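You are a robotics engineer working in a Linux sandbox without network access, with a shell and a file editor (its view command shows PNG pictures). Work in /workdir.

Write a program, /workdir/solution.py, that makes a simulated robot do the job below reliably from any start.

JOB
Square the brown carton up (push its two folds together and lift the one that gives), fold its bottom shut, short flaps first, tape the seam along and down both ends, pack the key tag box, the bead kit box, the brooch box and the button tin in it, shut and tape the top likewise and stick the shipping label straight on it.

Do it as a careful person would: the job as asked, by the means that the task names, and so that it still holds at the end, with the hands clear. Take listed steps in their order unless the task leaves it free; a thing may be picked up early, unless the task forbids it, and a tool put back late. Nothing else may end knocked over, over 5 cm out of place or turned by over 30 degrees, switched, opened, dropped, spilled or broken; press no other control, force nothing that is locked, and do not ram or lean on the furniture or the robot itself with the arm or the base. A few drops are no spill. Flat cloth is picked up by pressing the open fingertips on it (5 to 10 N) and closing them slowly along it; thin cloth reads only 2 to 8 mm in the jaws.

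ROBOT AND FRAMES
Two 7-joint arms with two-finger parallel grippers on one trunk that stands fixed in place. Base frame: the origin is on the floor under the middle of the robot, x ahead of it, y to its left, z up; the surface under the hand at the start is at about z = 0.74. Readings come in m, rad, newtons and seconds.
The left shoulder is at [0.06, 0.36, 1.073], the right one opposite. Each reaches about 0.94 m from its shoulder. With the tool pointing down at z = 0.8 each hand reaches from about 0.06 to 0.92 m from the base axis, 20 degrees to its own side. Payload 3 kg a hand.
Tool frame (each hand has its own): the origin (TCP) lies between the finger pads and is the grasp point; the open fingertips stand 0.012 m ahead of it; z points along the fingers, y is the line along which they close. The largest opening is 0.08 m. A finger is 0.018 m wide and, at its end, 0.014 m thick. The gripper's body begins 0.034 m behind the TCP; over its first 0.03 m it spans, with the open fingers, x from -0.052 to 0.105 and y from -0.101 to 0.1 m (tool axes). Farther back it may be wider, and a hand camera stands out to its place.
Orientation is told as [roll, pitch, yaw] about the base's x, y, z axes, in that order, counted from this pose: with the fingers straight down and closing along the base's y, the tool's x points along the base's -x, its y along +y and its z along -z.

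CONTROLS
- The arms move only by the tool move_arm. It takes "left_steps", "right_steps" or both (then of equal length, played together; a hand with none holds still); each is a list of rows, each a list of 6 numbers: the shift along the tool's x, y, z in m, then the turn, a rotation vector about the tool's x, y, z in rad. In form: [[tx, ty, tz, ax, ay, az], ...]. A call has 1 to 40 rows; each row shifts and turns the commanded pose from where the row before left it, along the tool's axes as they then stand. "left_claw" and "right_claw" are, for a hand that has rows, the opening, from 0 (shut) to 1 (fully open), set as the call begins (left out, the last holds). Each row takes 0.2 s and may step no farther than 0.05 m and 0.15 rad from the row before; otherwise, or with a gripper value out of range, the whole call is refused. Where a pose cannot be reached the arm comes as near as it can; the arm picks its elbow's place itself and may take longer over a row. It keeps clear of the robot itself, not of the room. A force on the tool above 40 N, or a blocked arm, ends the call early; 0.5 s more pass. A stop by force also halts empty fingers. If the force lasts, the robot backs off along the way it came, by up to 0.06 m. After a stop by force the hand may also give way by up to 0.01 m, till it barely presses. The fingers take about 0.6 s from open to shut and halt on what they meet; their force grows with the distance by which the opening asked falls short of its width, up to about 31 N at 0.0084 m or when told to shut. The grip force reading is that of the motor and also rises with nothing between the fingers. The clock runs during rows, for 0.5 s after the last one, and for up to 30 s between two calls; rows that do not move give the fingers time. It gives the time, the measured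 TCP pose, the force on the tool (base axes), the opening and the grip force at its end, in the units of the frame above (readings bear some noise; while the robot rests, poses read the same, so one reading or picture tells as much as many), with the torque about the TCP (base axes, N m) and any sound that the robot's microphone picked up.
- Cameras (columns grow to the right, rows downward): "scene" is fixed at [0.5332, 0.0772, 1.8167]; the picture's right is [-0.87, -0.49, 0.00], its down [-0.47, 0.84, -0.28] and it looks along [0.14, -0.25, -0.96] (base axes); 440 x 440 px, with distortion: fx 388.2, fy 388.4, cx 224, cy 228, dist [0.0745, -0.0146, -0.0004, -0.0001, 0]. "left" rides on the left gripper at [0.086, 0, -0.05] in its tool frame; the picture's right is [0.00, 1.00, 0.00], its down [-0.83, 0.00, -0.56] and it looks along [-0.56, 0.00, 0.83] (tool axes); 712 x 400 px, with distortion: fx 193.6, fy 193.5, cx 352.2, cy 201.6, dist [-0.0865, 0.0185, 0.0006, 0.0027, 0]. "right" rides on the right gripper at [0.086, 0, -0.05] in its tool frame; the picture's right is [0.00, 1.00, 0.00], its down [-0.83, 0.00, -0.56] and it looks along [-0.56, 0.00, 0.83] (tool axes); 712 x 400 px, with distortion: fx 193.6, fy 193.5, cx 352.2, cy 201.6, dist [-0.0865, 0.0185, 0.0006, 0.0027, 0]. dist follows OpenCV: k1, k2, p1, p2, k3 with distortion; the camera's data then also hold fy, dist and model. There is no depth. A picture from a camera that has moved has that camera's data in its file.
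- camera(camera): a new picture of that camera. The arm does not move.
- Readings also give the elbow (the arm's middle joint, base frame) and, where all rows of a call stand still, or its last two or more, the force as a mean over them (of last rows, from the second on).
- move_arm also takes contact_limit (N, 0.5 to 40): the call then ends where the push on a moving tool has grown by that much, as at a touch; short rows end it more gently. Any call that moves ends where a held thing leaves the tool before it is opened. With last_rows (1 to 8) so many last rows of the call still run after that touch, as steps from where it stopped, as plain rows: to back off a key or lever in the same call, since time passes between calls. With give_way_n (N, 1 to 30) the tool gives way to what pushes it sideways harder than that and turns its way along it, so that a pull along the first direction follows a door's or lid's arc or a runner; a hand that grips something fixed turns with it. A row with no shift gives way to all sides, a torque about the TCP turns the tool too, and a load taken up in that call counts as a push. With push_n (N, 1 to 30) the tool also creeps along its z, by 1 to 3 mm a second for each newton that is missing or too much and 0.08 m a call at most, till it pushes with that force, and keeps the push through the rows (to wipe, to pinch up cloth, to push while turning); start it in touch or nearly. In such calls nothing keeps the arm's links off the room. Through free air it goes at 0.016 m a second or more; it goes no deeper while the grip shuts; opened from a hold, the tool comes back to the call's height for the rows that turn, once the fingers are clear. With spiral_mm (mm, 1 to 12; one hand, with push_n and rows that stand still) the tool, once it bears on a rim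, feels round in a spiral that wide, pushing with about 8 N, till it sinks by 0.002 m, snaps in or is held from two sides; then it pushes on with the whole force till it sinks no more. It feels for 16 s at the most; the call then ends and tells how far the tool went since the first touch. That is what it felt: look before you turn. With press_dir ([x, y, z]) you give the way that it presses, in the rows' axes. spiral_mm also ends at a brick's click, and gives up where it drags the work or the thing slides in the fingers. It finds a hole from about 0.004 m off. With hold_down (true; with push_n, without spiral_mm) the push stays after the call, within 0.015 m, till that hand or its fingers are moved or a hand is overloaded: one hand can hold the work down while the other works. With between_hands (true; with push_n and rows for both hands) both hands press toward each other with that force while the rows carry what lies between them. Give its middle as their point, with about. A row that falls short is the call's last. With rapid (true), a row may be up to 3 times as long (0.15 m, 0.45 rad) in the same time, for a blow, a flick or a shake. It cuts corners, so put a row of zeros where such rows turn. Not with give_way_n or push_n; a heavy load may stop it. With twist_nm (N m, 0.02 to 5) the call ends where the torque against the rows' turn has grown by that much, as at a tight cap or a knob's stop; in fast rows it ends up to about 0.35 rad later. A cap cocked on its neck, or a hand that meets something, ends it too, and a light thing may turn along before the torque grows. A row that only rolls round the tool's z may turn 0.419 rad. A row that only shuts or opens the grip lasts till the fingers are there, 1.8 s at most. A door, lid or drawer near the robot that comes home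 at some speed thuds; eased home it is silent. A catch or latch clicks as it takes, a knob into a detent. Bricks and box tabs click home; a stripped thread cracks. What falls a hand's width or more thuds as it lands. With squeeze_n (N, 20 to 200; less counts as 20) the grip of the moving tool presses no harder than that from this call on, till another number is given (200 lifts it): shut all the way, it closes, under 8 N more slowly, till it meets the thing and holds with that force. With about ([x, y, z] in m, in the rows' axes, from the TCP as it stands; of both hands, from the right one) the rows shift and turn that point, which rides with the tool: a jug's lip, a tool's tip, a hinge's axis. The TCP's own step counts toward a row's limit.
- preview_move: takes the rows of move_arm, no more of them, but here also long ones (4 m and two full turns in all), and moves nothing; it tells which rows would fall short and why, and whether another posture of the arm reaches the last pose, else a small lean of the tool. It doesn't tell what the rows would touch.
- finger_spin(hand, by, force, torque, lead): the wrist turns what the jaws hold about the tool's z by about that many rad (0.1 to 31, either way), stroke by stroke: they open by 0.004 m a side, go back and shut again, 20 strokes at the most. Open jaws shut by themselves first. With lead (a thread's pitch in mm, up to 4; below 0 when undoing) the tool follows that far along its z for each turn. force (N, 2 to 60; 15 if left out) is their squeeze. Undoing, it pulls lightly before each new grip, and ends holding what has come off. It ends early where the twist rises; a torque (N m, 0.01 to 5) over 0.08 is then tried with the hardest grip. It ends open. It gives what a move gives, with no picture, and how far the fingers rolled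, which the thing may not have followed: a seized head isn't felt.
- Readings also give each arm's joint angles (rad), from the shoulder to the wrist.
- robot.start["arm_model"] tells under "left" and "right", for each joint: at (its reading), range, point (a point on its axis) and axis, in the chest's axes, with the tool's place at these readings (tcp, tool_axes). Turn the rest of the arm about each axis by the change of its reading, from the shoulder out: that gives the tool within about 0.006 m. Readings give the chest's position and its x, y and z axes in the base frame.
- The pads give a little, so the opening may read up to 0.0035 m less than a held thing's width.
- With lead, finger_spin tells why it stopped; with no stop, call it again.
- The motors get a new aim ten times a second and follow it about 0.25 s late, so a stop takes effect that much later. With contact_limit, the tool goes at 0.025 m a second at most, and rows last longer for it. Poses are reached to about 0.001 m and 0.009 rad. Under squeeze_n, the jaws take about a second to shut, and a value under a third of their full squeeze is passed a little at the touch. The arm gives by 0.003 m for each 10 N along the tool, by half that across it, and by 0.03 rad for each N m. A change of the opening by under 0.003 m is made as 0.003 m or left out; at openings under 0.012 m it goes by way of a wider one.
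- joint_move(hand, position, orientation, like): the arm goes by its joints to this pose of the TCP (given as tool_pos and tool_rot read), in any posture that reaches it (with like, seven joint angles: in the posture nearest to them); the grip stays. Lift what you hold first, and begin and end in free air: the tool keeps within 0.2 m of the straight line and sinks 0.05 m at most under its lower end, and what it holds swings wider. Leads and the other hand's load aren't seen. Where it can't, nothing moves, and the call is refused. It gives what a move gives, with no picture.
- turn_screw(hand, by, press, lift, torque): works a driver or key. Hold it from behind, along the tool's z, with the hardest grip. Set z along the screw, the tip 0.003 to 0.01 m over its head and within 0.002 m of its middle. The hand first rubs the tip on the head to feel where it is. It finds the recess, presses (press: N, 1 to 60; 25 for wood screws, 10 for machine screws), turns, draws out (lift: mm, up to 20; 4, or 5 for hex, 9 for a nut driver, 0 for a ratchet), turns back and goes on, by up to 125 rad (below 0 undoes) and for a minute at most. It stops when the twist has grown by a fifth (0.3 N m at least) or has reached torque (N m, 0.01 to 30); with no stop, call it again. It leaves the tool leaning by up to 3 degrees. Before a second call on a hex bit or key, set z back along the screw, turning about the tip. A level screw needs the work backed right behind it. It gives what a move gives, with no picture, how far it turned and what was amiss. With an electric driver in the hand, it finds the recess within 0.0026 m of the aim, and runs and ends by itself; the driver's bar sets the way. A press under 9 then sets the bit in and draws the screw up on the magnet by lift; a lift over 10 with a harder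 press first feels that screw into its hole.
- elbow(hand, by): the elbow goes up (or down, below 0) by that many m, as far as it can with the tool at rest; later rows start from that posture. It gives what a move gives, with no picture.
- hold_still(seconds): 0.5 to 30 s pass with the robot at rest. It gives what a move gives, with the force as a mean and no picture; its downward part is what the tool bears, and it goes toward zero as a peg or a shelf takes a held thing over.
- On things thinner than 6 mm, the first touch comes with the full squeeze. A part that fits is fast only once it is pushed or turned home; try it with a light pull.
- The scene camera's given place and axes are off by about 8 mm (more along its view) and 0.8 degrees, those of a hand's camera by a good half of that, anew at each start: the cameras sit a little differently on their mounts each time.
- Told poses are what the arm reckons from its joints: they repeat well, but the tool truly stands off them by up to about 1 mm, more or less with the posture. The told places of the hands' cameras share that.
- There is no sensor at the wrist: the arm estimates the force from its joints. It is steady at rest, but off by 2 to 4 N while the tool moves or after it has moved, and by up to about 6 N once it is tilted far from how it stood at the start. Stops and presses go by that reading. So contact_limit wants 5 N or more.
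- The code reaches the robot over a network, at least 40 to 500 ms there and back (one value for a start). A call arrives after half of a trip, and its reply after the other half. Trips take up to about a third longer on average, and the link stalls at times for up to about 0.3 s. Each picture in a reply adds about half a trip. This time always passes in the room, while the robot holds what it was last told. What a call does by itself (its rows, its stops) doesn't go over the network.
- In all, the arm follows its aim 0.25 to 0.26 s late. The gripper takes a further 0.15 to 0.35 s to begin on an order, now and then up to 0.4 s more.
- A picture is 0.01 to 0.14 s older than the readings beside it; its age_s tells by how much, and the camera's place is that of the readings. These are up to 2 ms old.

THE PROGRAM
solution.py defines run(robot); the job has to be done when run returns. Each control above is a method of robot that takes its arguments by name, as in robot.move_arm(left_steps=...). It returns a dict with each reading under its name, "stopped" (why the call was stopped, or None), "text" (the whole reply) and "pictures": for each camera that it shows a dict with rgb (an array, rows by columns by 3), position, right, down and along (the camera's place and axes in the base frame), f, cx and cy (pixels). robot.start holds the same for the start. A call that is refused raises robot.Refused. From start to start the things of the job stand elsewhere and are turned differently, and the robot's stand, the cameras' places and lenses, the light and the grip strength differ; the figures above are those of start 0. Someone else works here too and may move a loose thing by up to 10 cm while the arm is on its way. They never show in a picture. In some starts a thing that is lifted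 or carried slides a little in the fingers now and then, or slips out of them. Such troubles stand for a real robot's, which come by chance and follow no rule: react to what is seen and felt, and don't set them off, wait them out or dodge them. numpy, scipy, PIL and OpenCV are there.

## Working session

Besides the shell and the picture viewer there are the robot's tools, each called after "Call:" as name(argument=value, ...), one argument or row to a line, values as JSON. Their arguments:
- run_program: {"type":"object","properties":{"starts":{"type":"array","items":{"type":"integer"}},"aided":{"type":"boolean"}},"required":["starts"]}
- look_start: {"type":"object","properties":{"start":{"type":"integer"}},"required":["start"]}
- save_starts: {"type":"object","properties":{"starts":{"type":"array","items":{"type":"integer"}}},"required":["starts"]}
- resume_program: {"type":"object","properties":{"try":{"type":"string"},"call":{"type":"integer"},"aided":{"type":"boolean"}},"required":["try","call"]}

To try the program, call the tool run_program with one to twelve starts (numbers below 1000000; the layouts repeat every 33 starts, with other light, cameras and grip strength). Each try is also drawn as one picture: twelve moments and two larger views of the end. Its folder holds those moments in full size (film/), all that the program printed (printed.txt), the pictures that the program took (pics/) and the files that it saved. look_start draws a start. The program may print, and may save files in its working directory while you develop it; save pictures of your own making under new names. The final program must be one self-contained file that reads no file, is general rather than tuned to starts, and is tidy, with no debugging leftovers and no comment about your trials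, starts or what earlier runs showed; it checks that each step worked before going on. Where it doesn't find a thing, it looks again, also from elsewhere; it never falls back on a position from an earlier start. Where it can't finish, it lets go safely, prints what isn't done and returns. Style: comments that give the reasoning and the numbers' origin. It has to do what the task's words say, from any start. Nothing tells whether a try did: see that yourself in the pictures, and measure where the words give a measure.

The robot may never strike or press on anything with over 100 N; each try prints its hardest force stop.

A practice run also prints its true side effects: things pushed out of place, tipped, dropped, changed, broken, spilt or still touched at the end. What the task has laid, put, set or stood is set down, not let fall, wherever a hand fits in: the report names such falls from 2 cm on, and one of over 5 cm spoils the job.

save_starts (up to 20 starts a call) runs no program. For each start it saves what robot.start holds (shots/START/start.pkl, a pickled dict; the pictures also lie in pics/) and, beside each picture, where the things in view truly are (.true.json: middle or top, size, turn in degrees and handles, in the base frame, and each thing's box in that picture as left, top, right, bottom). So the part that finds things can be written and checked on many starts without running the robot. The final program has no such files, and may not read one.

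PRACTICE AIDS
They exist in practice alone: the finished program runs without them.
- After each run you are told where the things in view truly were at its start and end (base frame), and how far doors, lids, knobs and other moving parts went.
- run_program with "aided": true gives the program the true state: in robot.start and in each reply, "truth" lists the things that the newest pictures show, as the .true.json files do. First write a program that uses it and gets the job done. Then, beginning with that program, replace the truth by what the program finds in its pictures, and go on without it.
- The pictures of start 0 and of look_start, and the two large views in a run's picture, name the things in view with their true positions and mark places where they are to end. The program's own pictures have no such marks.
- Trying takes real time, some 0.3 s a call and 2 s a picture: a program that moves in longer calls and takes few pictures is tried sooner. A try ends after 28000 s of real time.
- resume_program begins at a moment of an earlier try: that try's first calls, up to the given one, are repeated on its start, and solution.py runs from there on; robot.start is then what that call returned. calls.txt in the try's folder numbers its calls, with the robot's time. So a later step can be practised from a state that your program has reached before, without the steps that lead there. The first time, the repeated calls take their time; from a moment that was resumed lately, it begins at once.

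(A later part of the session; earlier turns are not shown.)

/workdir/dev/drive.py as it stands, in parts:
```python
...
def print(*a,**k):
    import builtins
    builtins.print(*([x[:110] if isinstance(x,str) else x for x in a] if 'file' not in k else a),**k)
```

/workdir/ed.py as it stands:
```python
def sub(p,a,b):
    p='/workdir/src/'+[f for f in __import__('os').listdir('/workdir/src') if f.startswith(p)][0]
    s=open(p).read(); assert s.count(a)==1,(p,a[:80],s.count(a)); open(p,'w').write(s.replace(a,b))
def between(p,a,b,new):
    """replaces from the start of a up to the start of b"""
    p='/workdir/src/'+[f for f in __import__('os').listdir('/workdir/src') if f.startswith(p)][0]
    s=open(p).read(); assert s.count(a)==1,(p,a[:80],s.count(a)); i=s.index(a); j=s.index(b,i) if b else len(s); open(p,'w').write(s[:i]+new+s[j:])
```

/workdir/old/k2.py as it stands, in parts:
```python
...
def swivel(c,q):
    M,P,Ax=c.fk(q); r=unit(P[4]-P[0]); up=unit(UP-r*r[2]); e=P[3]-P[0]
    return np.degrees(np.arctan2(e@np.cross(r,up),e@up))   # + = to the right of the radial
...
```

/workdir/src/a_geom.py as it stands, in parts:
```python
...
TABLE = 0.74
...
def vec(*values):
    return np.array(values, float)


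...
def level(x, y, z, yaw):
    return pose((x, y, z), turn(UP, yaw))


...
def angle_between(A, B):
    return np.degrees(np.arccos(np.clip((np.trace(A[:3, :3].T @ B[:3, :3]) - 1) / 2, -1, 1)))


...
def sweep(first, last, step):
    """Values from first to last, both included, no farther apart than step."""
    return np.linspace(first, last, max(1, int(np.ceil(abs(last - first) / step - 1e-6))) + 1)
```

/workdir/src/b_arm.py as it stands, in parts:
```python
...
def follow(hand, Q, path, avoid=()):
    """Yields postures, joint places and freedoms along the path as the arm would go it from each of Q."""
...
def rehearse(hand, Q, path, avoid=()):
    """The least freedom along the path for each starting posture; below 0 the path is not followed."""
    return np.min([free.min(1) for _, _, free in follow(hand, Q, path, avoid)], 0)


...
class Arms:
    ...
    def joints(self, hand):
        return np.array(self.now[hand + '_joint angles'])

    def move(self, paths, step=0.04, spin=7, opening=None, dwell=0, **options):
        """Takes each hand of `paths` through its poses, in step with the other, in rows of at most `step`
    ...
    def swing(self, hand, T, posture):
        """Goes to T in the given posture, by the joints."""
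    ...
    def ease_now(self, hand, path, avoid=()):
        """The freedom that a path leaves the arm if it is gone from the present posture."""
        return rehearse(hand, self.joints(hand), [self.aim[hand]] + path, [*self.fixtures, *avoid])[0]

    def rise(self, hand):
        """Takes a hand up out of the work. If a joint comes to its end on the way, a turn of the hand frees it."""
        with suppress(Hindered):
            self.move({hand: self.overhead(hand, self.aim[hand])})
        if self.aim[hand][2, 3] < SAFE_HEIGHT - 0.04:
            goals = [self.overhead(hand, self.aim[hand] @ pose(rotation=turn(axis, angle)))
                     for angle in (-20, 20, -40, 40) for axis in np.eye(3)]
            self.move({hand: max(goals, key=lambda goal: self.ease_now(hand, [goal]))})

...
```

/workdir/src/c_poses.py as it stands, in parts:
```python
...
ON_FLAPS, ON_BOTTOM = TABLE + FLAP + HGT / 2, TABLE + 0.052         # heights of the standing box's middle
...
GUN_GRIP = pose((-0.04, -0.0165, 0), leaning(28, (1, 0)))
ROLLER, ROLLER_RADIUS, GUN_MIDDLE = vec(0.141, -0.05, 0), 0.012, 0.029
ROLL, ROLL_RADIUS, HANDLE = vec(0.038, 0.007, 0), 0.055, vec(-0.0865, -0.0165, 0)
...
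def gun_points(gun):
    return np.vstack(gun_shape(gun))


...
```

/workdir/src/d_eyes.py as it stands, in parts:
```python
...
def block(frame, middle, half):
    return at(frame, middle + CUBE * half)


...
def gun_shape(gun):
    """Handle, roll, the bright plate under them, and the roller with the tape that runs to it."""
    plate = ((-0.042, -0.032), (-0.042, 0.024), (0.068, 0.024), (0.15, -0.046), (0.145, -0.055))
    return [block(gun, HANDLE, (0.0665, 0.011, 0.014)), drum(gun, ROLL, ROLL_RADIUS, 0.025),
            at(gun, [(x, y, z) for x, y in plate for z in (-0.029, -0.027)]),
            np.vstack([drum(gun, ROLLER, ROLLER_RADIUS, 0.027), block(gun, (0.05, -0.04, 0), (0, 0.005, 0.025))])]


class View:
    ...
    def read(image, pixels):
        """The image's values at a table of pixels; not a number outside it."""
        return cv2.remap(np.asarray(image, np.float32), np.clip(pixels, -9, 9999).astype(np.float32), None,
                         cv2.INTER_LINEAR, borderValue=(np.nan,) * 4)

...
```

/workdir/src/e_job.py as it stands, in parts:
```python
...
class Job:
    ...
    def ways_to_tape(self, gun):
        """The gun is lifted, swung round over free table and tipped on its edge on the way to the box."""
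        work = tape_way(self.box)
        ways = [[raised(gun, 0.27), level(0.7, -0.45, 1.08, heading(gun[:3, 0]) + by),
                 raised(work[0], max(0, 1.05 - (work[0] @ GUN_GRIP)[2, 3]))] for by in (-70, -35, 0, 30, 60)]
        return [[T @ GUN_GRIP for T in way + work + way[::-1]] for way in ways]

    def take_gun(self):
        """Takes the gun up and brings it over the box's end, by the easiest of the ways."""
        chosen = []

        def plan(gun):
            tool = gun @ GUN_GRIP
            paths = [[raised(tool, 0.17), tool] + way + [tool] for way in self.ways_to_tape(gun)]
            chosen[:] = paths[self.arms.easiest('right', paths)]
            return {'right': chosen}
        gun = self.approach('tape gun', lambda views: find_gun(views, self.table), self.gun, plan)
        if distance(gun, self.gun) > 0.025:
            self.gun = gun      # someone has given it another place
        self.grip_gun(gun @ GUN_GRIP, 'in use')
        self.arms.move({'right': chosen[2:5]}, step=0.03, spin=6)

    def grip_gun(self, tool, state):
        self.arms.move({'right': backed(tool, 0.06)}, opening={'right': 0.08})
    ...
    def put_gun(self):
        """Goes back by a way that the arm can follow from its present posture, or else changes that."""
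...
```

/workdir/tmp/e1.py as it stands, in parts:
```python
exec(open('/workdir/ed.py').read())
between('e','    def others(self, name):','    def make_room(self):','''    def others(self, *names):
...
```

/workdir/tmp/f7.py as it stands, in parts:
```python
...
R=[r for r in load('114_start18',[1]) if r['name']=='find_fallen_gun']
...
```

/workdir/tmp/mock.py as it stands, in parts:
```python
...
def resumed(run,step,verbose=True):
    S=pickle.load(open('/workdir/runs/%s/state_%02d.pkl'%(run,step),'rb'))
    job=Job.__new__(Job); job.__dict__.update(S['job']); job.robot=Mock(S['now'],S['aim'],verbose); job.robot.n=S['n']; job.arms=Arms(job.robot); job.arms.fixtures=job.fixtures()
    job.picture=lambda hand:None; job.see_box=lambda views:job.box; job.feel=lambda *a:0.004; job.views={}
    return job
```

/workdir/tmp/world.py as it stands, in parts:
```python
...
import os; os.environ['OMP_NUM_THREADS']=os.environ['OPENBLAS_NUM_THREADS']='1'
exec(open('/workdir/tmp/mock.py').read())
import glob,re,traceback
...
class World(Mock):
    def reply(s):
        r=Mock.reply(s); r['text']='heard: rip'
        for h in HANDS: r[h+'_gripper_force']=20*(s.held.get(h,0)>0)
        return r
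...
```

```bash
cd /workdir; grep -nE "SEE.*fallen|PLAN|FAILED|TRUTH" runs/120_start11/log.txt | cut -c1-200 | sed 's/btf.*gun/gun/'; awk '/^#73[2-9]|^#74[0-5]/' runs/120_start11/log.txt | sed 's/ q\[[^]]*\]//g' | cut -c1-160
```

```text
53:FAILED taping the top Hindered('the right arm finds no way') swing:327 < prepare:376 < put_gun:1647 < tape:1583 < watched:2042
54:  TRUTH#671  gun [0.639, -0.303, 1.048] yaw 126.0 tilt 90
79:  SEE#699 fallen [0.588 -0.461 0.766] ypr [166 -4 176] s0.60 true ([0.588, -0.46, 0.767], 166.0, 176)
87:  SEE#709 fallen [0.586 -0.46 0.766] ypr [166 -3 177] s0.63 true ([0.588, -0.46, 0.767], 166.0, 176)
88:  PLAN grip [-0.07 -0.017 0] z [0.47 0 0.88] laid ypr [-91 15 -85]
108:  SEE#731 fallen [0.66 -0.506 0.824] ypr [-76 49 -87] s0.47 true ([0.66, -0.507, 0.827], -75.0, 90)
109:  PLAN grip [0.02 -0.024 0] z [0.5 0.87 -0] laid ypr [0 0 -40]
116:FAILED taping the top Trouble('the tape gun is not in the hand') grip_gun:1616 < fetch_gun:1672 < tape:1568 < watched:2042
117:  TRUTH#738  ltf=90 lw=90 carton [0.436, -0.151, 0.792] yaw 126.0 tilt 90 gun [0.673, -0.432, 0.806] yaw -78.0 tilt 88
136:  SEE#760 fallen [0.667 -0.403 0.789] ypr [-77 -21 -88] s0.55 true ([0.667, -0.402, 0.789], -76.0, 90)
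137:  PLAN grip [0.044 -0.028 0] z [-0.17 0.98 0] laid ypr [0 0 -40]
146:FAILED taping the top Slipped('what was held has left the hand') arrive:305 < move:290 < fetch_gun:1674 < tape:1568 < watched:2042
147:  TRUTH#769  gun [0.649, -0.42, 0.789] yaw -75.0 tilt 90
167:  SEE#792 fallen [0.65 -0.42 0.788] ypr [-76 -21 -88] s0.56 true ([0.649, -0.42, 0.789], -75.0, 90)
168:  PLAN grip [0.044 -0.028 0] z [-0.17 0.98 -0] laid ypr [0 0 -40]
188:  SEE#814 fallen [0.656 -0.384 0.77] ypr [12 -0 -0] s0.69 true ([0.656, -0.385, 0.769], 11.0, 0)
189:  PLAN grip [-0.045 -0.017 0] z [0 -0 -1] laid ypr [0 0 0]
209:  SEE#836 fallen [0.65 -0.376 0.77] ypr [2 -1 -3] s0.73 true ([0.65, -0.376, 0.769], 1.0, 0)
#732 t1684  R [0.591 -0.657 1.103] F[-0.1 0.8 1.2] w0.0799 
#733 t1689 joint_move R [0.645 -0.552 1.1] F[-1 0.8 0.1] w0.0799 
#734 t1691  R [0.67 -0.563 0.9] F[-0.2 0.8 1] w0.0799 
#735 t1692  R [0.669 -0.557 0.881] F[0.3 2.7 2] w0.0799 
#736 t1694  R [0.667 -0.537 0.825] F[-0.7 1 0.7] w0.0799 
#737 t1696  R [0.667 -0.537 0.825] F[-0.1 -0.1 0.5] w0.0041 
#739 t1698  R [0.667 -0.537 0.825] F[-0.4 0.9 1.6] w0.0180 
#740 t1700  R [0.668 -0.546 0.913] F[-1.4 -0.6 2.1] w0.0180 
#741 t1707  R [0.492 -0.29 1.107] F[-0.3 -0.2 -0.8] w0.0180 
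#742 t1708  L [0.315 0.32 1.16] F[-0.5 1 -2.4] w0.0799 
#743 t1713 joint_move L [0.393 0.044 1.107] F[-0.6 0 -1.3] w0.0799 
#744 t1715  L [0.393 0.043 1.106] F[-0.6 0 -1.4] w0.0799 R [0.492 -0.29 1.107] F[-0.2 1.5 0.4] w0.0799 
```

```bash
cd /workdir; python3 - <<'E'
exec(open('/workdir/ed.py').read())
sub('c','''    return np.vstack(gun_shape(gun))''','''    return np.vstack(gun_shape(gun) + [block(gun, HANDLE, (half, 0.011, 0.014)) for half in (0.013, 0.04)])''')
sub('b','''    def rise(self, hand):''','''    def swivel(self, hand, path):
        """Moves the elbow round, while the hand keeps its place, if that makes a hard path easier."""
        turned = self.joints(hand) + np.outer(sweep(-1, 1, 0.1), np.eye(7)[2])
        *_, (Q, _, _) = follow(hand, turned, [self.aim[hand]] * 6)
        least = rehearse(hand, Q, [self.aim[hand]] + path, self.fixtures)
        # A smaller change is safer, and so is a posture whose neighbours do well, too.
        merit = np.minimum(ndimage.minimum_filter1d(least, 3), 0.3) - 0.1 * np.abs(Q - self.joints(hand)).max(1)
        if self.ease_now(hand, path) < min(0.1, merit.max() - 0.05):
            with suppress(Hindered):
                self.swing(hand, self.aim[hand], Q[merit.argmax()])

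    def rise(self, hand):''')
sub('e','''        self.arms.move({'right': chosen[2:5]}, step=0.03, spin=6)
''','''        self.arms.move({'right': chosen[2:5]}, step=0.03, spin=6)
        self.arms.swivel('right', chosen[5:-3])
''')
sub('e','''step=0.03, spin=6)
        if angle_between(arms.aim['right'], tool) > 1''','''step=0.03, spin=6)
            arms.swivel('right', [tool])
        if angle_between(arms.aim['right'], tool) > 1''')
E
cat > tmp/p2.py <<'E'
exec(open('/workdir/tmp/mock.py').read())
job=resumed('118_start11',9); job.box=level(0.499,-0.109,ON_BOTTOM,-53.8); R=job.robot
gun=level(0.652,-0.378,TABLE+GUN_MIDDLE,5.877); tool=gun@GUN_GRIP
way=job.ways_to_tape(gun)[1]
R.q['right']=vec(-1.29,0.56,1.15,2.05,1.15,0.82,-1.14); R.T['right']=way[2]; job.arms.now=R.reply(); job.arms.aim['right']=way[2]
print(job.arms.ease_now('right',way[3:-2])); job.arms.swivel('right',way[3:-2]); print(job.arms.ease_now('right',way[3:-2]))
job.arms.move({'right':way[3:-3]}); job.set_down=lambda *a:job.arms.move({'right':job.gun@GUN_GRIP}); job.put_gun()
E
python3 tmp/p2.py; cd tmp; time python3 world.py 1 10 0
```

```text
-0.5415511300175195
#619 joint R [ 0.696 -0.379  1.05 ] q[-0.97  0.37  0.76  2.03  1.35  1.03 -1.21] f9.00(0) gap 0.463 elbow/upper
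0.23755553448127228
#620 move R [ 0.572 -0.209  1.127] q[-0.64 -0.45  0.77  2.49  1.81  0.81 -1.53] f0.44(3) gap 0.285 elbow/elbow
#621 move R [ 0.636 -0.404  1.056] q[-0.5  -0.06  0.44  2.32 -0.4   0.46 -2.38] f0.54(3) gap 0.333 elbow/elbow
#622 move R [ 0.612 -0.394  1.039] q[-0.34 -0.11  0.29  2.46  0.2   0.3  -3.37] f0.27(6) gap 0.424 elbow/upper
#623 move R [ 0.612 -0.394  0.784] q[-0.2   0.58  0.13  2.42  0.05 -0.34 -3.31] f0.23(5) gap 0.429 elbow/upper
#624 move R [ 0.612 -0.394  0.769] q[-0.19  0.62  0.13  2.4   0.05 -0.37 -3.31] f0.21(5) gap 0.463 elbow/upper
#625 move R [ 0.612 -0.394  0.919] q[-0.31  0.18  0.25  2.52  0.06 -0.03 -3.29] f0.21(5) gap 0.453 elbow/upper
== 0/0 site [ 0.62 -0.11] but(0.62,0.24) bea(0.67,0.32) key(0.74,0.20) bro(0.77,0.30)  (32s)
== 1/0 site [ 0.6 -0.1] key(0.71,0.22) bro(0.63,0.32) bea(0.54,0.26)  (31s)
== 2/0 site [ 0.62 -0.11] but(0.74,0.20) key(0.74,0.30) bro(0.79,0.40)  (29s)
     pick<put_aside l/feeder 0.002
== 3/0 site [ 0.57 -0.09] bea(0.64,0.28) key(0.57,0.36) but(0.74,0.32)  (32s)
== 4/0 site [ 0.54 -0.1 ] but(0.65,0.22) key(0.51,0.26) bea(0.43,0.34) bro(0.76,0.20)  (34s)
     run_tape<tape r free(5) 0.029
== 5/0 site [ 0.61 -0.06] but(0.71,0.26) key(0.57,0.30) bea(0.77,0.34)  (33s)
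     run_tape<tape r free(5) 0.071
== 6/0 site [ 0.59 -0.11] but(0.50,0.24) key(0.71,0.22) bro(0.59,0.24) bea(0.52,0.34)  (36s)
== 7/0 site [ 0.52 -0.12] but(0.54,0.40) key(0.52,0.22)  (32s)
     pick<put_in l/feeder 0.002
     take_hold<pick l/feeder 0.002
== 8/0 site [ 0.54 -0.11] but(0.67,0.20) bea(0.48,0.24) key(0.43,0.34)  (33s)
     run_tape<tape r free(5) 0.044
== 9/0 site [ 0.57 -0.09] but(0.48,0.26) bea(0.67,0.24) bro(0.74,0.32)  (35s)
     run_tape<tape r free(5) 0.056
     pick<put_aside l/feeder -0.005
     take_hold<pick l/feeder -0.005
== 10/0 site [ 0.61 -0.1 ] but(0.71,0.22) key(0.62,0.26) bea(0.48,0.22) bro(0.77,0.30)  (33s)
== 11/0 site [ 0.5  -0.11] bea(0.48,0.30) key(0.55,0.38) bro(0.58,0.26)  (32s)
     spin<tape l free(6) 0.076
     look<seek l free(9) -0.088
     roll<turn_over l/feeder 0.003
     pick<put_in l/button tin 0.001
== 12/0 site [ 0.62 -0.11] key(0.67,0.24) but(0.74,0.32)  (31s)
== 13/0 site [ 0.55 -0.11] but(0.60,0.24) bro(0.48,0.24) bea(0.68,0.24) key(0.71,0.22)  (33s)
     pick<put_aside l/feeder 0.002
== 14/0 site [ 0.55 -0.12] key(0.65,0.20) bea(0.54,0.24) but(0.73,0.28) bro(0.63,0.32)  (38s)
== 15/0 site [ 0.62 -0.11] bea(0.57,0.24) key(0.67,0.30) but(0.79,0.30)  (34s)
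== 16/0 site [ 0.59 -0.11] bea(0.70,0.22) key(0.64,0.32) bro(0.77,0.30)  (33s)
     pick<put_aside l/feeder 0.001
== 17/0 site [ 0.53 -0.2 ] key(0.52,0.26) but(0.79,0.30) bro(0.51,0.16)  (32s)
== 18/0 site [ 0.55 -0.09] bro(0.55,0.34) key(0.64,0.38) bea(0.49,0.26)  (34s)
     look<seek gap body/crank 0.018
     run_tape<tape r free(1) 0.066
     run_tape<tape r free(5) 0.023
     drag<make_room l/feeder -0.004
== 19/0 site [ 0.6  -0.11] but(0.73,0.20) bea(0.54,0.24) key(0.64,0.24) bro(0.61,0.34)  (33s)
== 20/0 site [ 0.55 -0.11] but(0.65,0.22) bro(0.74,0.28) bea(0.60,0.32)  (33s)
== 21/0 site [ 0.62 -0.11] but(0.68,0.32) key(0.57,0.32)  (31s)
== 22/0 site [ 0.58 -0.11] bro(0.70,0.20) key(0.52,0.24) bea(0.63,0.28) but(0.76,0.28)  (35s)
== 23/0 site [ 0.54 -0.15] bea(0.52,0.20) but(0.60,0.38)  (32s)
     roll<turn_over l/feeder 0.003
== 24/0 site [ 0.62 -0.11] but(0.67,0.26) bea(0.55,0.34)  (31s)
== 25/0 site [ 0.62 -0.11] but(0.79,0.32) bro(0.74,0.20) bea(0.59,0.24) key(0.70,0.30)  (33s)
== 26/0 site [ 0.62 -0.11] bro(0.74,0.20) key(0.55,0.24) bea(0.65,0.24) but(0.76,0.30)  (34s)
== 27/0 site [ 0.52 -0.08] but(0.67,0.36) key(0.52,0.40)  (31s)
     bend_near_flap<pack l free(6) -0.054
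== 28/0 site [ 0.62 -0.11] but(0.58,0.22) bro(0.74,0.20) key(0.67,0.28) bea(0.79,0.30)  (32s)
     square_up gap j6/j6 0.020
== 29/0 site [ 0.56 -0.11] but(0.74,0.26) key(0.55,0.30) bea(0.67,0.34)  (32s)
== 30/0 site [ 0.59 -0.11] but(0.59,0.24) key(0.70,0.22) bro(0.67,0.32)  (32s)
== 31/0 site [ 0.56 -0.11] but(0.50,0.24) bro(0.59,0.24) key(0.68,0.20) bea(0.76,0.28)  (32s)
real	8m45.315s
user	16m47.741s
sys	0m0.713s
```

```bash
cd /workdir; ls; wc -l src/*.py dev/*.py; cat mk.sh; cat lg2.sh
```

```text
col.py
dev
ed.py
kk.py
kt.py
last.sh
lay.py
lg.sh
lg2.sh
lq.sh
mk.sh
old
pics
plans.py
rec.py
runs
shots
solution.py
src
start0
tab.py
tmp
v.py
   133 src/a_geom.py
   266 src/b_arm.py
   268 src/c_poses.py
   386 src/d_eyes.py
   843 src/e_job.py
    24 dev/aik.py
    23 dev/cam.py
   160 dev/core.py
     1 dev/dA.py
   132 dev/drive.py
    33 dev/drops.py
    17 dev/e1.py
    23 dev/e10.py
    26 dev/e11.py
    18 dev/e12.py
    19 dev/e13.py
    13 dev/e14.py
    21 dev/e15.py
    27 dev/e16.py
    21 dev/e17.py
     9 dev/e18.py
    21 dev/e19.py
    36 dev/e2.py
    13 dev/e20.py
    16 dev/e21.py
    15 dev/e22.py
     9 dev/e23.py
    19 dev/e24.py
     8 dev/e25.py
     8 dev/e26.py
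    32 dev/e3.py
    28 dev/e4.py
    36 dev/e5.py
    16 dev/e6.py
    34 dev/e7.py
    17 dev/e8.py
    42 dev/e9.py
    41 dev/hooks.py
    27 dev/kin.py
    36 dev/lib0.py
   249 dev/ph.py
    57 dev/plan.py
    15 dev/probe.py
    26 dev/q1.py
    17 dev/q2.py
    10 dev/q3.py
    14 dev/trace.py
    40 dev/x1.py
    40 dev/x2.py
     8 dev/x3.py
    34 dev/x4.py
    28 dev/x5.py
     8 dev/x6.py
    16 dev/x7.py
    15 dev/x8.py
  3494 total
#!/bin/bash
# mk.sh [last step] [run_dir step] [extra dev file]: builds a development solution.py
cd /workdir
python3 - "$@" <<'PY'
import sys,glob,base64,zlib,pickle,ast
a=sys.argv[1:]; last=int(a[0]) if a else 99; state=''
if len(a)>2:
    f=glob.glob('runs/%s*/state_%02d.pkl'%(a[1],int(a[2])))[0]; raw=open(f,'rb').read(); state=base64.b64encode(zlib.compress(raw)).decode()
    print('resume',f.split('/')[1],'call',pickle.loads(raw)['n'])
s=''.join(open(f).read() for f in sorted(glob.glob('src/*.py'))+['dev/hooks.py','dev/drive.py']+a[3:])+'LAST=%d\nSTATE=%r\n'%(last,state)
ast.parse(s); open('solution.py','w').write(s)
PY
#!/bin/bash
# short report of the latest run
N=$(ls /workdir/runs | sort | tail -1 | cut -d_ -f1)
for R in /workdir/runs/${N}_start*; do echo "== $R"; grep -E "FAIL|DONE|GAVE|REF|thud|passed its|stuck_label|on_feeder|NONE|None" $R/log.txt | cut -c1-${1:-170}; grep in_box $R/log.txt | awk '{printf "%s:%s ",$3,$4}'; echo;  grep "CHECK.*taped" $R/log.txt | awk '{printf "%s ",$6}'; echo; grep INHAND $R/log.txt | sed 's/.*\[/[/; s/ told.*//' | tr '\n' ' '; echo; grep -E "^STEP" $R/log.txt | sed 's/.*call //; s/ t.*//' | tr '\n' ' '; echo; done; date
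```

```bash
cd /workdir; cat src/a_geom.py src/b_arm.py
```

```text
from contextlib import suppress
from itertools import count, product

import cv2
import numpy as np
from scipy import ndimage, optimize
from scipy.spatial.transform import Rotation

# ---------------------------------------------------------------- geometry
# Poses are 4 x 4 matrices, lengths are in metres and angles in degrees unless said otherwise.

UP = np.array([0., 0., 1.])
TABLE = 0.74


class Trouble(Exception):
    """A step did not work and cannot be made good."""


class Slipped(Trouble):
    """What a hand held has left it."""


class Hindered(Trouble):
    """A hand has stopped short of its aim without touching anything, as it does before the other arm."""


def vec(*values):
    return np.array(values, float)


def unit(v):
    return np.asarray(v, float) / np.linalg.norm(v)


def sind(angle):
    return np.sin(np.radians(angle))


def cosd(angle):
    return np.cos(np.radians(angle))


def heading(v):
    return np.degrees(np.arctan2(v[1], v[0]))


def wrap(angle, period=360):
    return (angle + period / 2) % period - period / 2


def turn(axis, angle):
    return Rotation.from_rotvec(unit(axis) * np.radians(angle)).as_matrix()


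def pose(place=(0, 0, 0), rotation=np.eye(3)):
    T = np.eye(4)
    T[:3, :3], T[:3, 3] = rotation, place
    return T


def level(x, y, z, yaw):
    return pose((x, y, z), turn(UP, yaw))


def inv(T):
    return pose(-T[:3, :3].T @ T[:3, 3], T[:3, :3].T)


def at(T, points):
    return np.asarray(points, float) @ T[:3, :3].T + T[:3, 3]


def shifted(T, offset):
    return pose(T[:3, 3] + offset, T[:3, :3])


def raised(T, height):
    return shifted(T, UP * height)


def backed(T, distance):
    """The tool pose T drawn back along its fingers."""
    return T @ pose((0, 0, -distance))


def axes(z, x):
    """The rotation with that z axis whose x axis lies as near to x as it can."""
    z = unit(z)
    x = unit(np.asarray(x, float) - np.dot(x, z) * z)
    return np.column_stack([x, np.cross(z, x), z])


def placed(point, rotation, local):
    """The pose with that rotation which brings its own point `local` to `point`."""
    return pose(np.asarray(point, float) - rotation @ np.asarray(local, float), rotation)


def about(point, axis, angle):
    return placed(point, turn(axis, angle), point)


def angle_between(A, B):
    return np.degrees(np.arccos(np.clip((np.trace(A[:3, :3].T @ B[:3, :3]) - 1) / 2, -1, 1)))


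def distance(A, B):
    return np.linalg.norm(A[:3, 3] - B[:3, 3])


def blend(A, B, share):
    spin = Rotation.from_matrix(A[:3, :3].T @ B[:3, :3]).as_rotvec()
    return pose(A[:3, 3] + share * (B[:3, 3] - A[:3, 3]),
                A[:3, :3] @ Rotation.from_rotvec(spin * share).as_matrix())


def pieces(A, B, step, spin):
    return max(1, int(np.ceil(max(distance(A, B) / step, angle_between(A, B) / spin) - 1e-3)))


def densify(path, step=0.02, spin=4):
    dense = [path[0]]
    for A, B in zip(path, path[1:]):
        n = pieces(A, B, step, spin)
        dense += [blend(A, B, (i + 1) / n) for i in range(n)]
    return dense


def sweep(first, last, step):
    """Values from first to last, both included, no farther apart than step."""
    return np.linspace(first, last, max(1, int(np.ceil(abs(last - first) / step - 1e-6))) + 1)


# ---------------------------------------------------------------- the arms
# The rows of move_arm are followed by the least joint motion, so where the joints end up depends on
# the posture that a path is begun in. Paths are therefore rehearsed on this model of the arm (link
# lengths and ranges as in robot.start["arm_model"], the ranges less 0.035 rad that the arm keeps off).

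HANDS = ('left', 'right')
DOWN = np.diag([-1., 1., -1.])          # the tool's axes at orientation [0, 0, 0]
JOINT_LOW = vec(-2.862, -1.728, -2.862, 0.105, -2.862, -0.576, -3.648)
JOINT_HIGH = vec(2.862, 1.728, 2.862, 3.037, 2.862, 3.124, 2.077)
SHOULDER = {'left': vec(0.06, 0.36, 1.073), 'right': vec(0.06, -0.36, 1.073)}
MIRROR = {'left': vec(-1, 1, -1, 1, -1, 1, -1), 'right': np.ones(7)}
LINKS = np.array([(0, 0, 0), (0, 0, 0), (0, 0, 0.316), (0.0825, 0, 0), (-0.0825, 0, 0.384), (0, 0, 0),
                  (-0.088, 0, 0.107)])
FLANGE = 0.1                            # from the last joint to the TCP
SAFE_HEIGHT = 1.1                       # a hand is clear of all that stands on the table from here up


def spins(k, angles):
    """Rotations about the coordinate axis k by an array of angles in rad."""
    i, j = (k + 1) % 3, (k + 2) % 3
    R = np.zeros(np.shape(angles) + (3, 3))
    R[..., k, k] = 1
    R[..., i, i] = R[..., j, j] = np.cos(angles)
    R[..., j, i] = np.sin(angles)
    R[..., i, j] = -np.sin(angles)
    return R


def chain(hand, Q):
    """For postures Q (n x 7): the tool's axes and place, and each joint's place and axis."""
    R, p = np.eye(3)[None], np.tile(SHOULDER[hand], (len(Q), 1))
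    places, directions = [], []
    for i in range(7):
        k = 1 if i % 2 else 2
        p = p + R @ LINKS[i]
        R = R @ spins(k, Q[:, i] * MIRROR[hand][i])
        places.append(p)
        directions.append(R[:, :, k] * MIRROR[hand][i])
    return R, p + R[:, :, 2] * FLANGE, np.stack(places, 1), np.stack(directions, 1)


def postures(hand, T, samples=48):
    """Postures that reach T: the last joint is sampled and the other six follow in closed form."""
    q7 = np.tile(np.linspace(JOINT_LOW[6], JOINT_HIGH[6], samples), 2)
    branch = np.repeat([1., -1.], samples)
    R6 = T[:3, :3] @ spins(2, -q7 * MIRROR[hand][6])
    reach = SHOULDER[hand] - T[:3, 3] + R6 @ (LINKS[6] + UP * FLANGE)
    upper, fore = LINKS[2] + LINKS[3], LINKS[4]
    a, b = np.linalg.norm(upper), np.linalg.norm(fore)
    with np.errstate(invalid='ignore'):
        q4 = (np.pi - np.arccos((a * a + b * b - (reach * reach).sum(1)) / (2 * a * b))
              + np.arctan2(upper[0], upper[2]) + np.arctan2(-fore[0], fore[2]))
        v4 = spins(1, -q4) @ -upper - fore
        v6 = np.einsum('nji,nj->ni', R6, reach)
        q6 = np.arctan2(-v6[:, 0], v6[:, 2]) + branch * np.arccos(v4[:, 2] / np.hypot(v6[:, 0], v6[:, 2]))
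    q6 = wrap(q6 - 1.3, 2 * np.pi) + 1.3
    u = np.einsum('nij,nj->ni', spins(1, q6), v6)
    q5 = wrap(np.arctan2(v4[:, 1], v4[:, 0]) - np.arctan2(u[:, 1], u[:, 0]), 2 * np.pi)
    S = R6 @ spins(1, -q6) @ spins(2, -q5) @ spins(1, -q4)
    Q = np.vstack([np.c_[np.arctan2(s * S[:, 1, 2], s * S[:, 0, 2]), s * np.arccos(np.clip(S[:, 2, 2], -1, 1)),
                         np.arctan2(s * S[:, 2, 1], -s * S[:, 2, 0]), q4, q5, q6, q7 * MIRROR[hand][6]]
                   for s in (1, -1)]) * MIRROR[hand]
    return Q[np.isfinite(Q).all(1)]


def freedom(hand, Q, avoid=()):
    """What is left of each range, in rad, and of the room round elbow and forearm (0.2 m count as 1 rad): the
    room to the trunk, to the table and to the boxes in `avoid`, each given by its frame and half sizes."""
    left = np.minimum(Q - JOINT_LOW, JOINT_HIGH - Q)
    left[:, 3] = np.minimum(left[:, 3], Q[:, 3] - 0.6)      # the arm is straight at 0.47 rad
    _, _, places, directions = chain(hand, Q)
    elbow, wrist = places[:, 3], places[:, 4]
    # The forearm is 0.05 m thick round these points; toward the wrist it is cranked to the inner side.
    forearm = np.array([wrist + MIRROR[hand][0] * (aside * directions[:, 5] - back * directions[:, 4])
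                        for back, aside in ((0, -0.02), (0, 0.08), (0.1, 0.07), (0.2, 0.04))])
    room = [np.hypot(*elbow[:, :2].T) - 0.2, elbow[:, 2] - 0.88, np.hypot(*wrist[:, :2].T) - 0.25,
            forearm[..., 2].min(0) - TABLE - 0.05]
    room += [np.linalg.norm(np.maximum(np.abs(at(inv(frame), forearm)) - half, 0), axis=2).min(0) - 0.05
             for frame, half in avoid]
    return np.c_[left, 5 * np.transpose(room)]


def follow(hand, Q, path, avoid=()):
    """Yields postures, joint places and freedoms along the path as the arm would go it from each of Q."""
    Q = np.array(Q, float).reshape(-1, 7)
    for T in densify(path):
        before = Q
        for _ in range(2):
            R, p, places, directions = chain(hand, Q)
            D = T[:3, :3] @ R.transpose(0, 2, 1)
            error = np.c_[T[:3, 3] - p, 0.15 * (D[:, 2, 1] - D[:, 1, 2]), 0.15 * (D[:, 0, 2] - D[:, 2, 0]),
                          0.15 * (D[:, 1, 0] - D[:, 0, 1])]
            J = np.concatenate([np.cross(directions, p[:, None] - places), 0.3 * directions], 2)
            Q = Q + (J @ np.linalg.solve(J.transpose(0, 2, 1) @ J + 2.5e-5 * np.eye(6), error[..., None]))[..., 0]
        # Near a singular posture the joints race or the tool falls behind; both count as lost freedom.
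        yield Q, places, np.c_[freedom(hand, Q, avoid), 2 * (0.5 - np.abs(Q - before).max(1)),
                               1 - 250 * np.linalg.norm(error, axis=1)]


def rehearse(hand, Q, path, avoid=()):
    """The least freedom along the path for each starting posture; below 0 the path is not followed."""
    return np.min([free.min(1) for _, _, free in follow(hand, Q, path, avoid)], 0)


def best_posture(hand, path, avoid=()):
    """The posture to begin the path in, with its least freedom."""
    Q = postures(hand, path[0])
    Q = Q[freedom(hand, Q).min(1) > -0.1]
    if not len(Q):
        return None, -9.
    least = rehearse(hand, Q, path, avoid)
    # The arm won't keep to the rehearsal exactly, so the postures nearby must not do much worse.
    least = np.minimum(least, np.where(np.abs(Q[:, None] - Q).max(2) < 0.3, least + 0.4, 9).min(1))
    return Q[least.argmax()], least.max()


class Arms:
    """Moves the hands along paths of absolute poses and keeps the newest readings."""

    def __init__(self, robot):
        self.robot, self.now, self.fixtures, self.sounds = robot, robot.start, [], ''
        self.aim = {hand: self.measured(hand) for hand in HANDS}

    def measured(self, hand):
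        tilt = Rotation.from_euler('xyz', self.now[hand + '_tool_rot']).as_matrix()
        return pose(self.now[hand + '_tool_pos'], tilt @ DOWN)

    def force(self, hand):
        return np.array(self.now[hand + '_contact_force'])

    def width(self, hand):
        return self.now[hand + '_width']

    def holds(self, hand):
        return self.now[hand + '_gripper_force'] > 10 and self.width(hand) > 0.015

    def joints(self, hand):
        return np.array(self.now[hand + '_joint angles'])

    def move(self, paths, step=0.04, spin=7, opening=None, dwell=0, **options):
        """Takes each hand of `paths` through its poses, in step with the other, in rows of at most `step`
        and `spin`. Returns whether a touch that was asked for ended the move."""
        paths = {hand: [path] if isinstance(path, np.ndarray) else path for hand, path in paths.items()}
        dense = {hand: [self.aim[hand]] for hand in paths}
        for goals in zip(*paths.values()):
            n = max(pieces(dense[hand][-1], goal, step, spin) for hand, goal in zip(paths, goals))
            for hand, goal in zip(paths, goals):
                begin = dense[hand][-1]
                dense[hand] += [blend(begin, goal, (i + 1) / n) for i in range(n)]
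        dense = {hand: path + [path[-1]] * dwell for hand, path in dense.items()}
        claws = {hand + '_claw': float(np.clip(gap / 0.08, 0, 1)) for hand, gap in (opening or {}).items()}
        for first in range(0, len(next(iter(dense.values()))) - 1, 40):
            part = {hand: path[first:first + 41] for hand, path in dense.items()}
            steps = {hand + '_steps': [self.row(A, B) for A, B in zip(path, path[1:])] for hand, path in part.items()}
            self.now = self.robot.move_arm(**steps, **claws, **options)
            claws = {}
            if self.arrive({hand: path[-1] for hand, path in part.items()}, 'contact_limit' in options):
                return True
        return False

    def arrive(self, goals, touch=False):
        """Takes note of how a move ended. Gives whether it was by a touch, and raises what else has stopped it."""
        stopped = self.now['stopped']
        # The arm gives 0.3 mm a newton; what lies beyond twice that was not reached.
        short = [hand for hand, T in goals.items() if angle_between(self.measured(hand), T) > 4
                 or distance(self.measured(hand), T) > 0.006 + np.linalg.norm(self.force(hand)) / 1500]
        self.aim.update({hand: self.measured(hand) if short else T for hand, T in goals.items()})
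        self.sounds += ''.join(line for line in self.now['text'].splitlines() if line.startswith('heard'))
        if stopped:     # a stop also takes the push off a hand that holds still
            self.aim = {hand: self.measured(hand) for hand in HANDS}
        if stopped and 'left the tool' in stopped:
            raise Slipped('what was held has left the hand')
        if stopped and not touch:
            raise Trouble(stopped)
        if short and not stopped:
            raise Hindered('the %s hand fell short' % short[0])
        return bool(stopped)

    @staticmethod
    def row(A, B):
        D = inv(A) @ B
        return [float(v) for v in (*D[:3, 3], *Rotation.from_matrix(D[:3, :3]).as_rotvec())]

    def grip(self, opening, **options):
        self.move({hand: self.aim[hand] for hand in opening}, opening=opening, **options)

    def swing(self, hand, T, posture):
        """Goes to T in the given posture, by the joints."""
        orientation = Rotation.from_matrix(T[:3, :3] @ DOWN).as_euler('xyz')
        try:
            self.now = self.robot.joint_move(hand=hand, position=T[:3, 3].tolist(), orientation=orientation.tolist(),
                                             like=posture.tolist())
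        except self.robot.Refused:
            raise Hindered('the %s arm finds no way' % hand)
        self.arrive({hand: T})

    @staticmethod
    def overhead(hand, T):
        """The pose from which T is come down on: at a safe height, and no farther out than is easily reached."""
        wrist = at(T, (0, 0, -0.2)) + UP * max(0., SAFE_HEIGHT - T[2, 3])
        out = (wrist - SHOULDER[hand]) * (1, 1, 0)
        excess = max(0., np.linalg.norm(out) - np.sqrt(max(0.68 ** 2 - (wrist[2] - SHOULDER[hand][2]) ** 2, 0.1)))
        return shifted(T, wrist - at(T, (0, 0, -0.2)) - excess * unit(out))

    def round_trip(self, hand, path):
        return [self.overhead(hand, path[0]), *path, self.overhead(hand, path[-1])]

    def ease(self, hand, path, avoid=()):
        """The freedom that a path leaves the arm at best."""
        return best_posture(hand, self.round_trip(hand, path), [*self.fixtures, *avoid])[1]

    def easiest(self, hand, paths, avoid=(), enough=9):
        """The number of the first path that leaves the arm enough freedom, or of the one that leaves it most."""
        return int(np.argmax([min(self.ease(hand, path, avoid), enough) for path in paths]))

    def ease_now(self, hand, path, avoid=()):
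        """The freedom that a path leaves the arm if it is gone from the present posture."""
        return rehearse(hand, self.joints(hand), [self.aim[hand]] + path, [*self.fixtures, *avoid])[0]

    def swivel(self, hand, path):
        """Moves the elbow round, while the hand keeps its place, if that makes a hard path easier."""
        turned = self.joints(hand) + np.outer(sweep(-1, 1, 0.1), np.eye(7)[2])
        *_, (Q, _, _) = follow(hand, turned, [self.aim[hand]] * 6)
        least = rehearse(hand, Q, [self.aim[hand]] + path, self.fixtures)
        # A smaller change is safer, and so is a posture whose neighbours do well, too.
        merit = np.minimum(ndimage.minimum_filter1d(least, 3), 0.3) - 0.1 * np.abs(Q - self.joints(hand)).max(1)
        if self.ease_now(hand, path) < min(0.1, merit.max() - 0.05):
            with suppress(Hindered):
                self.swing(hand, self.aim[hand], Q[merit.argmax()])

    def rise(self, hand):
        """Takes a hand up out of the work. If a joint comes to its end on the way, a turn of the hand frees it."""
        with suppress(Hindered):
            self.move({hand: self.overhead(hand, self.aim[hand])})
        if self.aim[hand][2, 3] < SAFE_HEIGHT - 0.04:
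            goals = [self.overhead(hand, self.aim[hand] @ pose(rotation=turn(axis, angle)))
                     for angle in (-20, 20, -40, 40) for axis in np.eye(3)]
            self.move({hand: max(goals, key=lambda goal: self.ease_now(hand, [goal]))})

    def prepare(self, hand, path, avoid=()):
        """Brings a hand over the beginning of a path, in a posture that can go all of it and leave it again.
        The arm keeps its posture unless another one is clearly better, or unless it gets stuck on the way."""
        trip = self.round_trip(hand, path)
        direct = self.ease_now(hand, [self.overhead(hand, self.aim[hand])] + trip, avoid)
        best = -9 if direct > 0.45 else self.ease(hand, path, avoid)
        if direct > best - min(0.15, abs(best) / 4):
            with suppress(Hindered):
                self.move({hand: [self.overhead(hand, self.aim[hand]), trip[0]]})
                return
        posture, _ = best_posture(hand, trip, [*self.fixtures, *avoid])
        if posture is None:
            raise Hindered('the %s arm does not reach so far' % hand)
        self.rise(hand)
        self.swing(hand, trip[0], posture)

    def prepare_all(self, paths, middle, avoid=()):
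        """Prepares the hands in turn, first the one nearest to the middle, unless the other arm is in its way."""
        order = sorted(paths, key=lambda hand: np.linalg.norm(self.aim[hand][:2, 3] - middle))
        try:
            for hand in order:
                self.prepare(hand, paths[hand], avoid)
        except Hindered:
            for hand in order[::-1]:
                self.prepare(hand, paths[hand], avoid)
```

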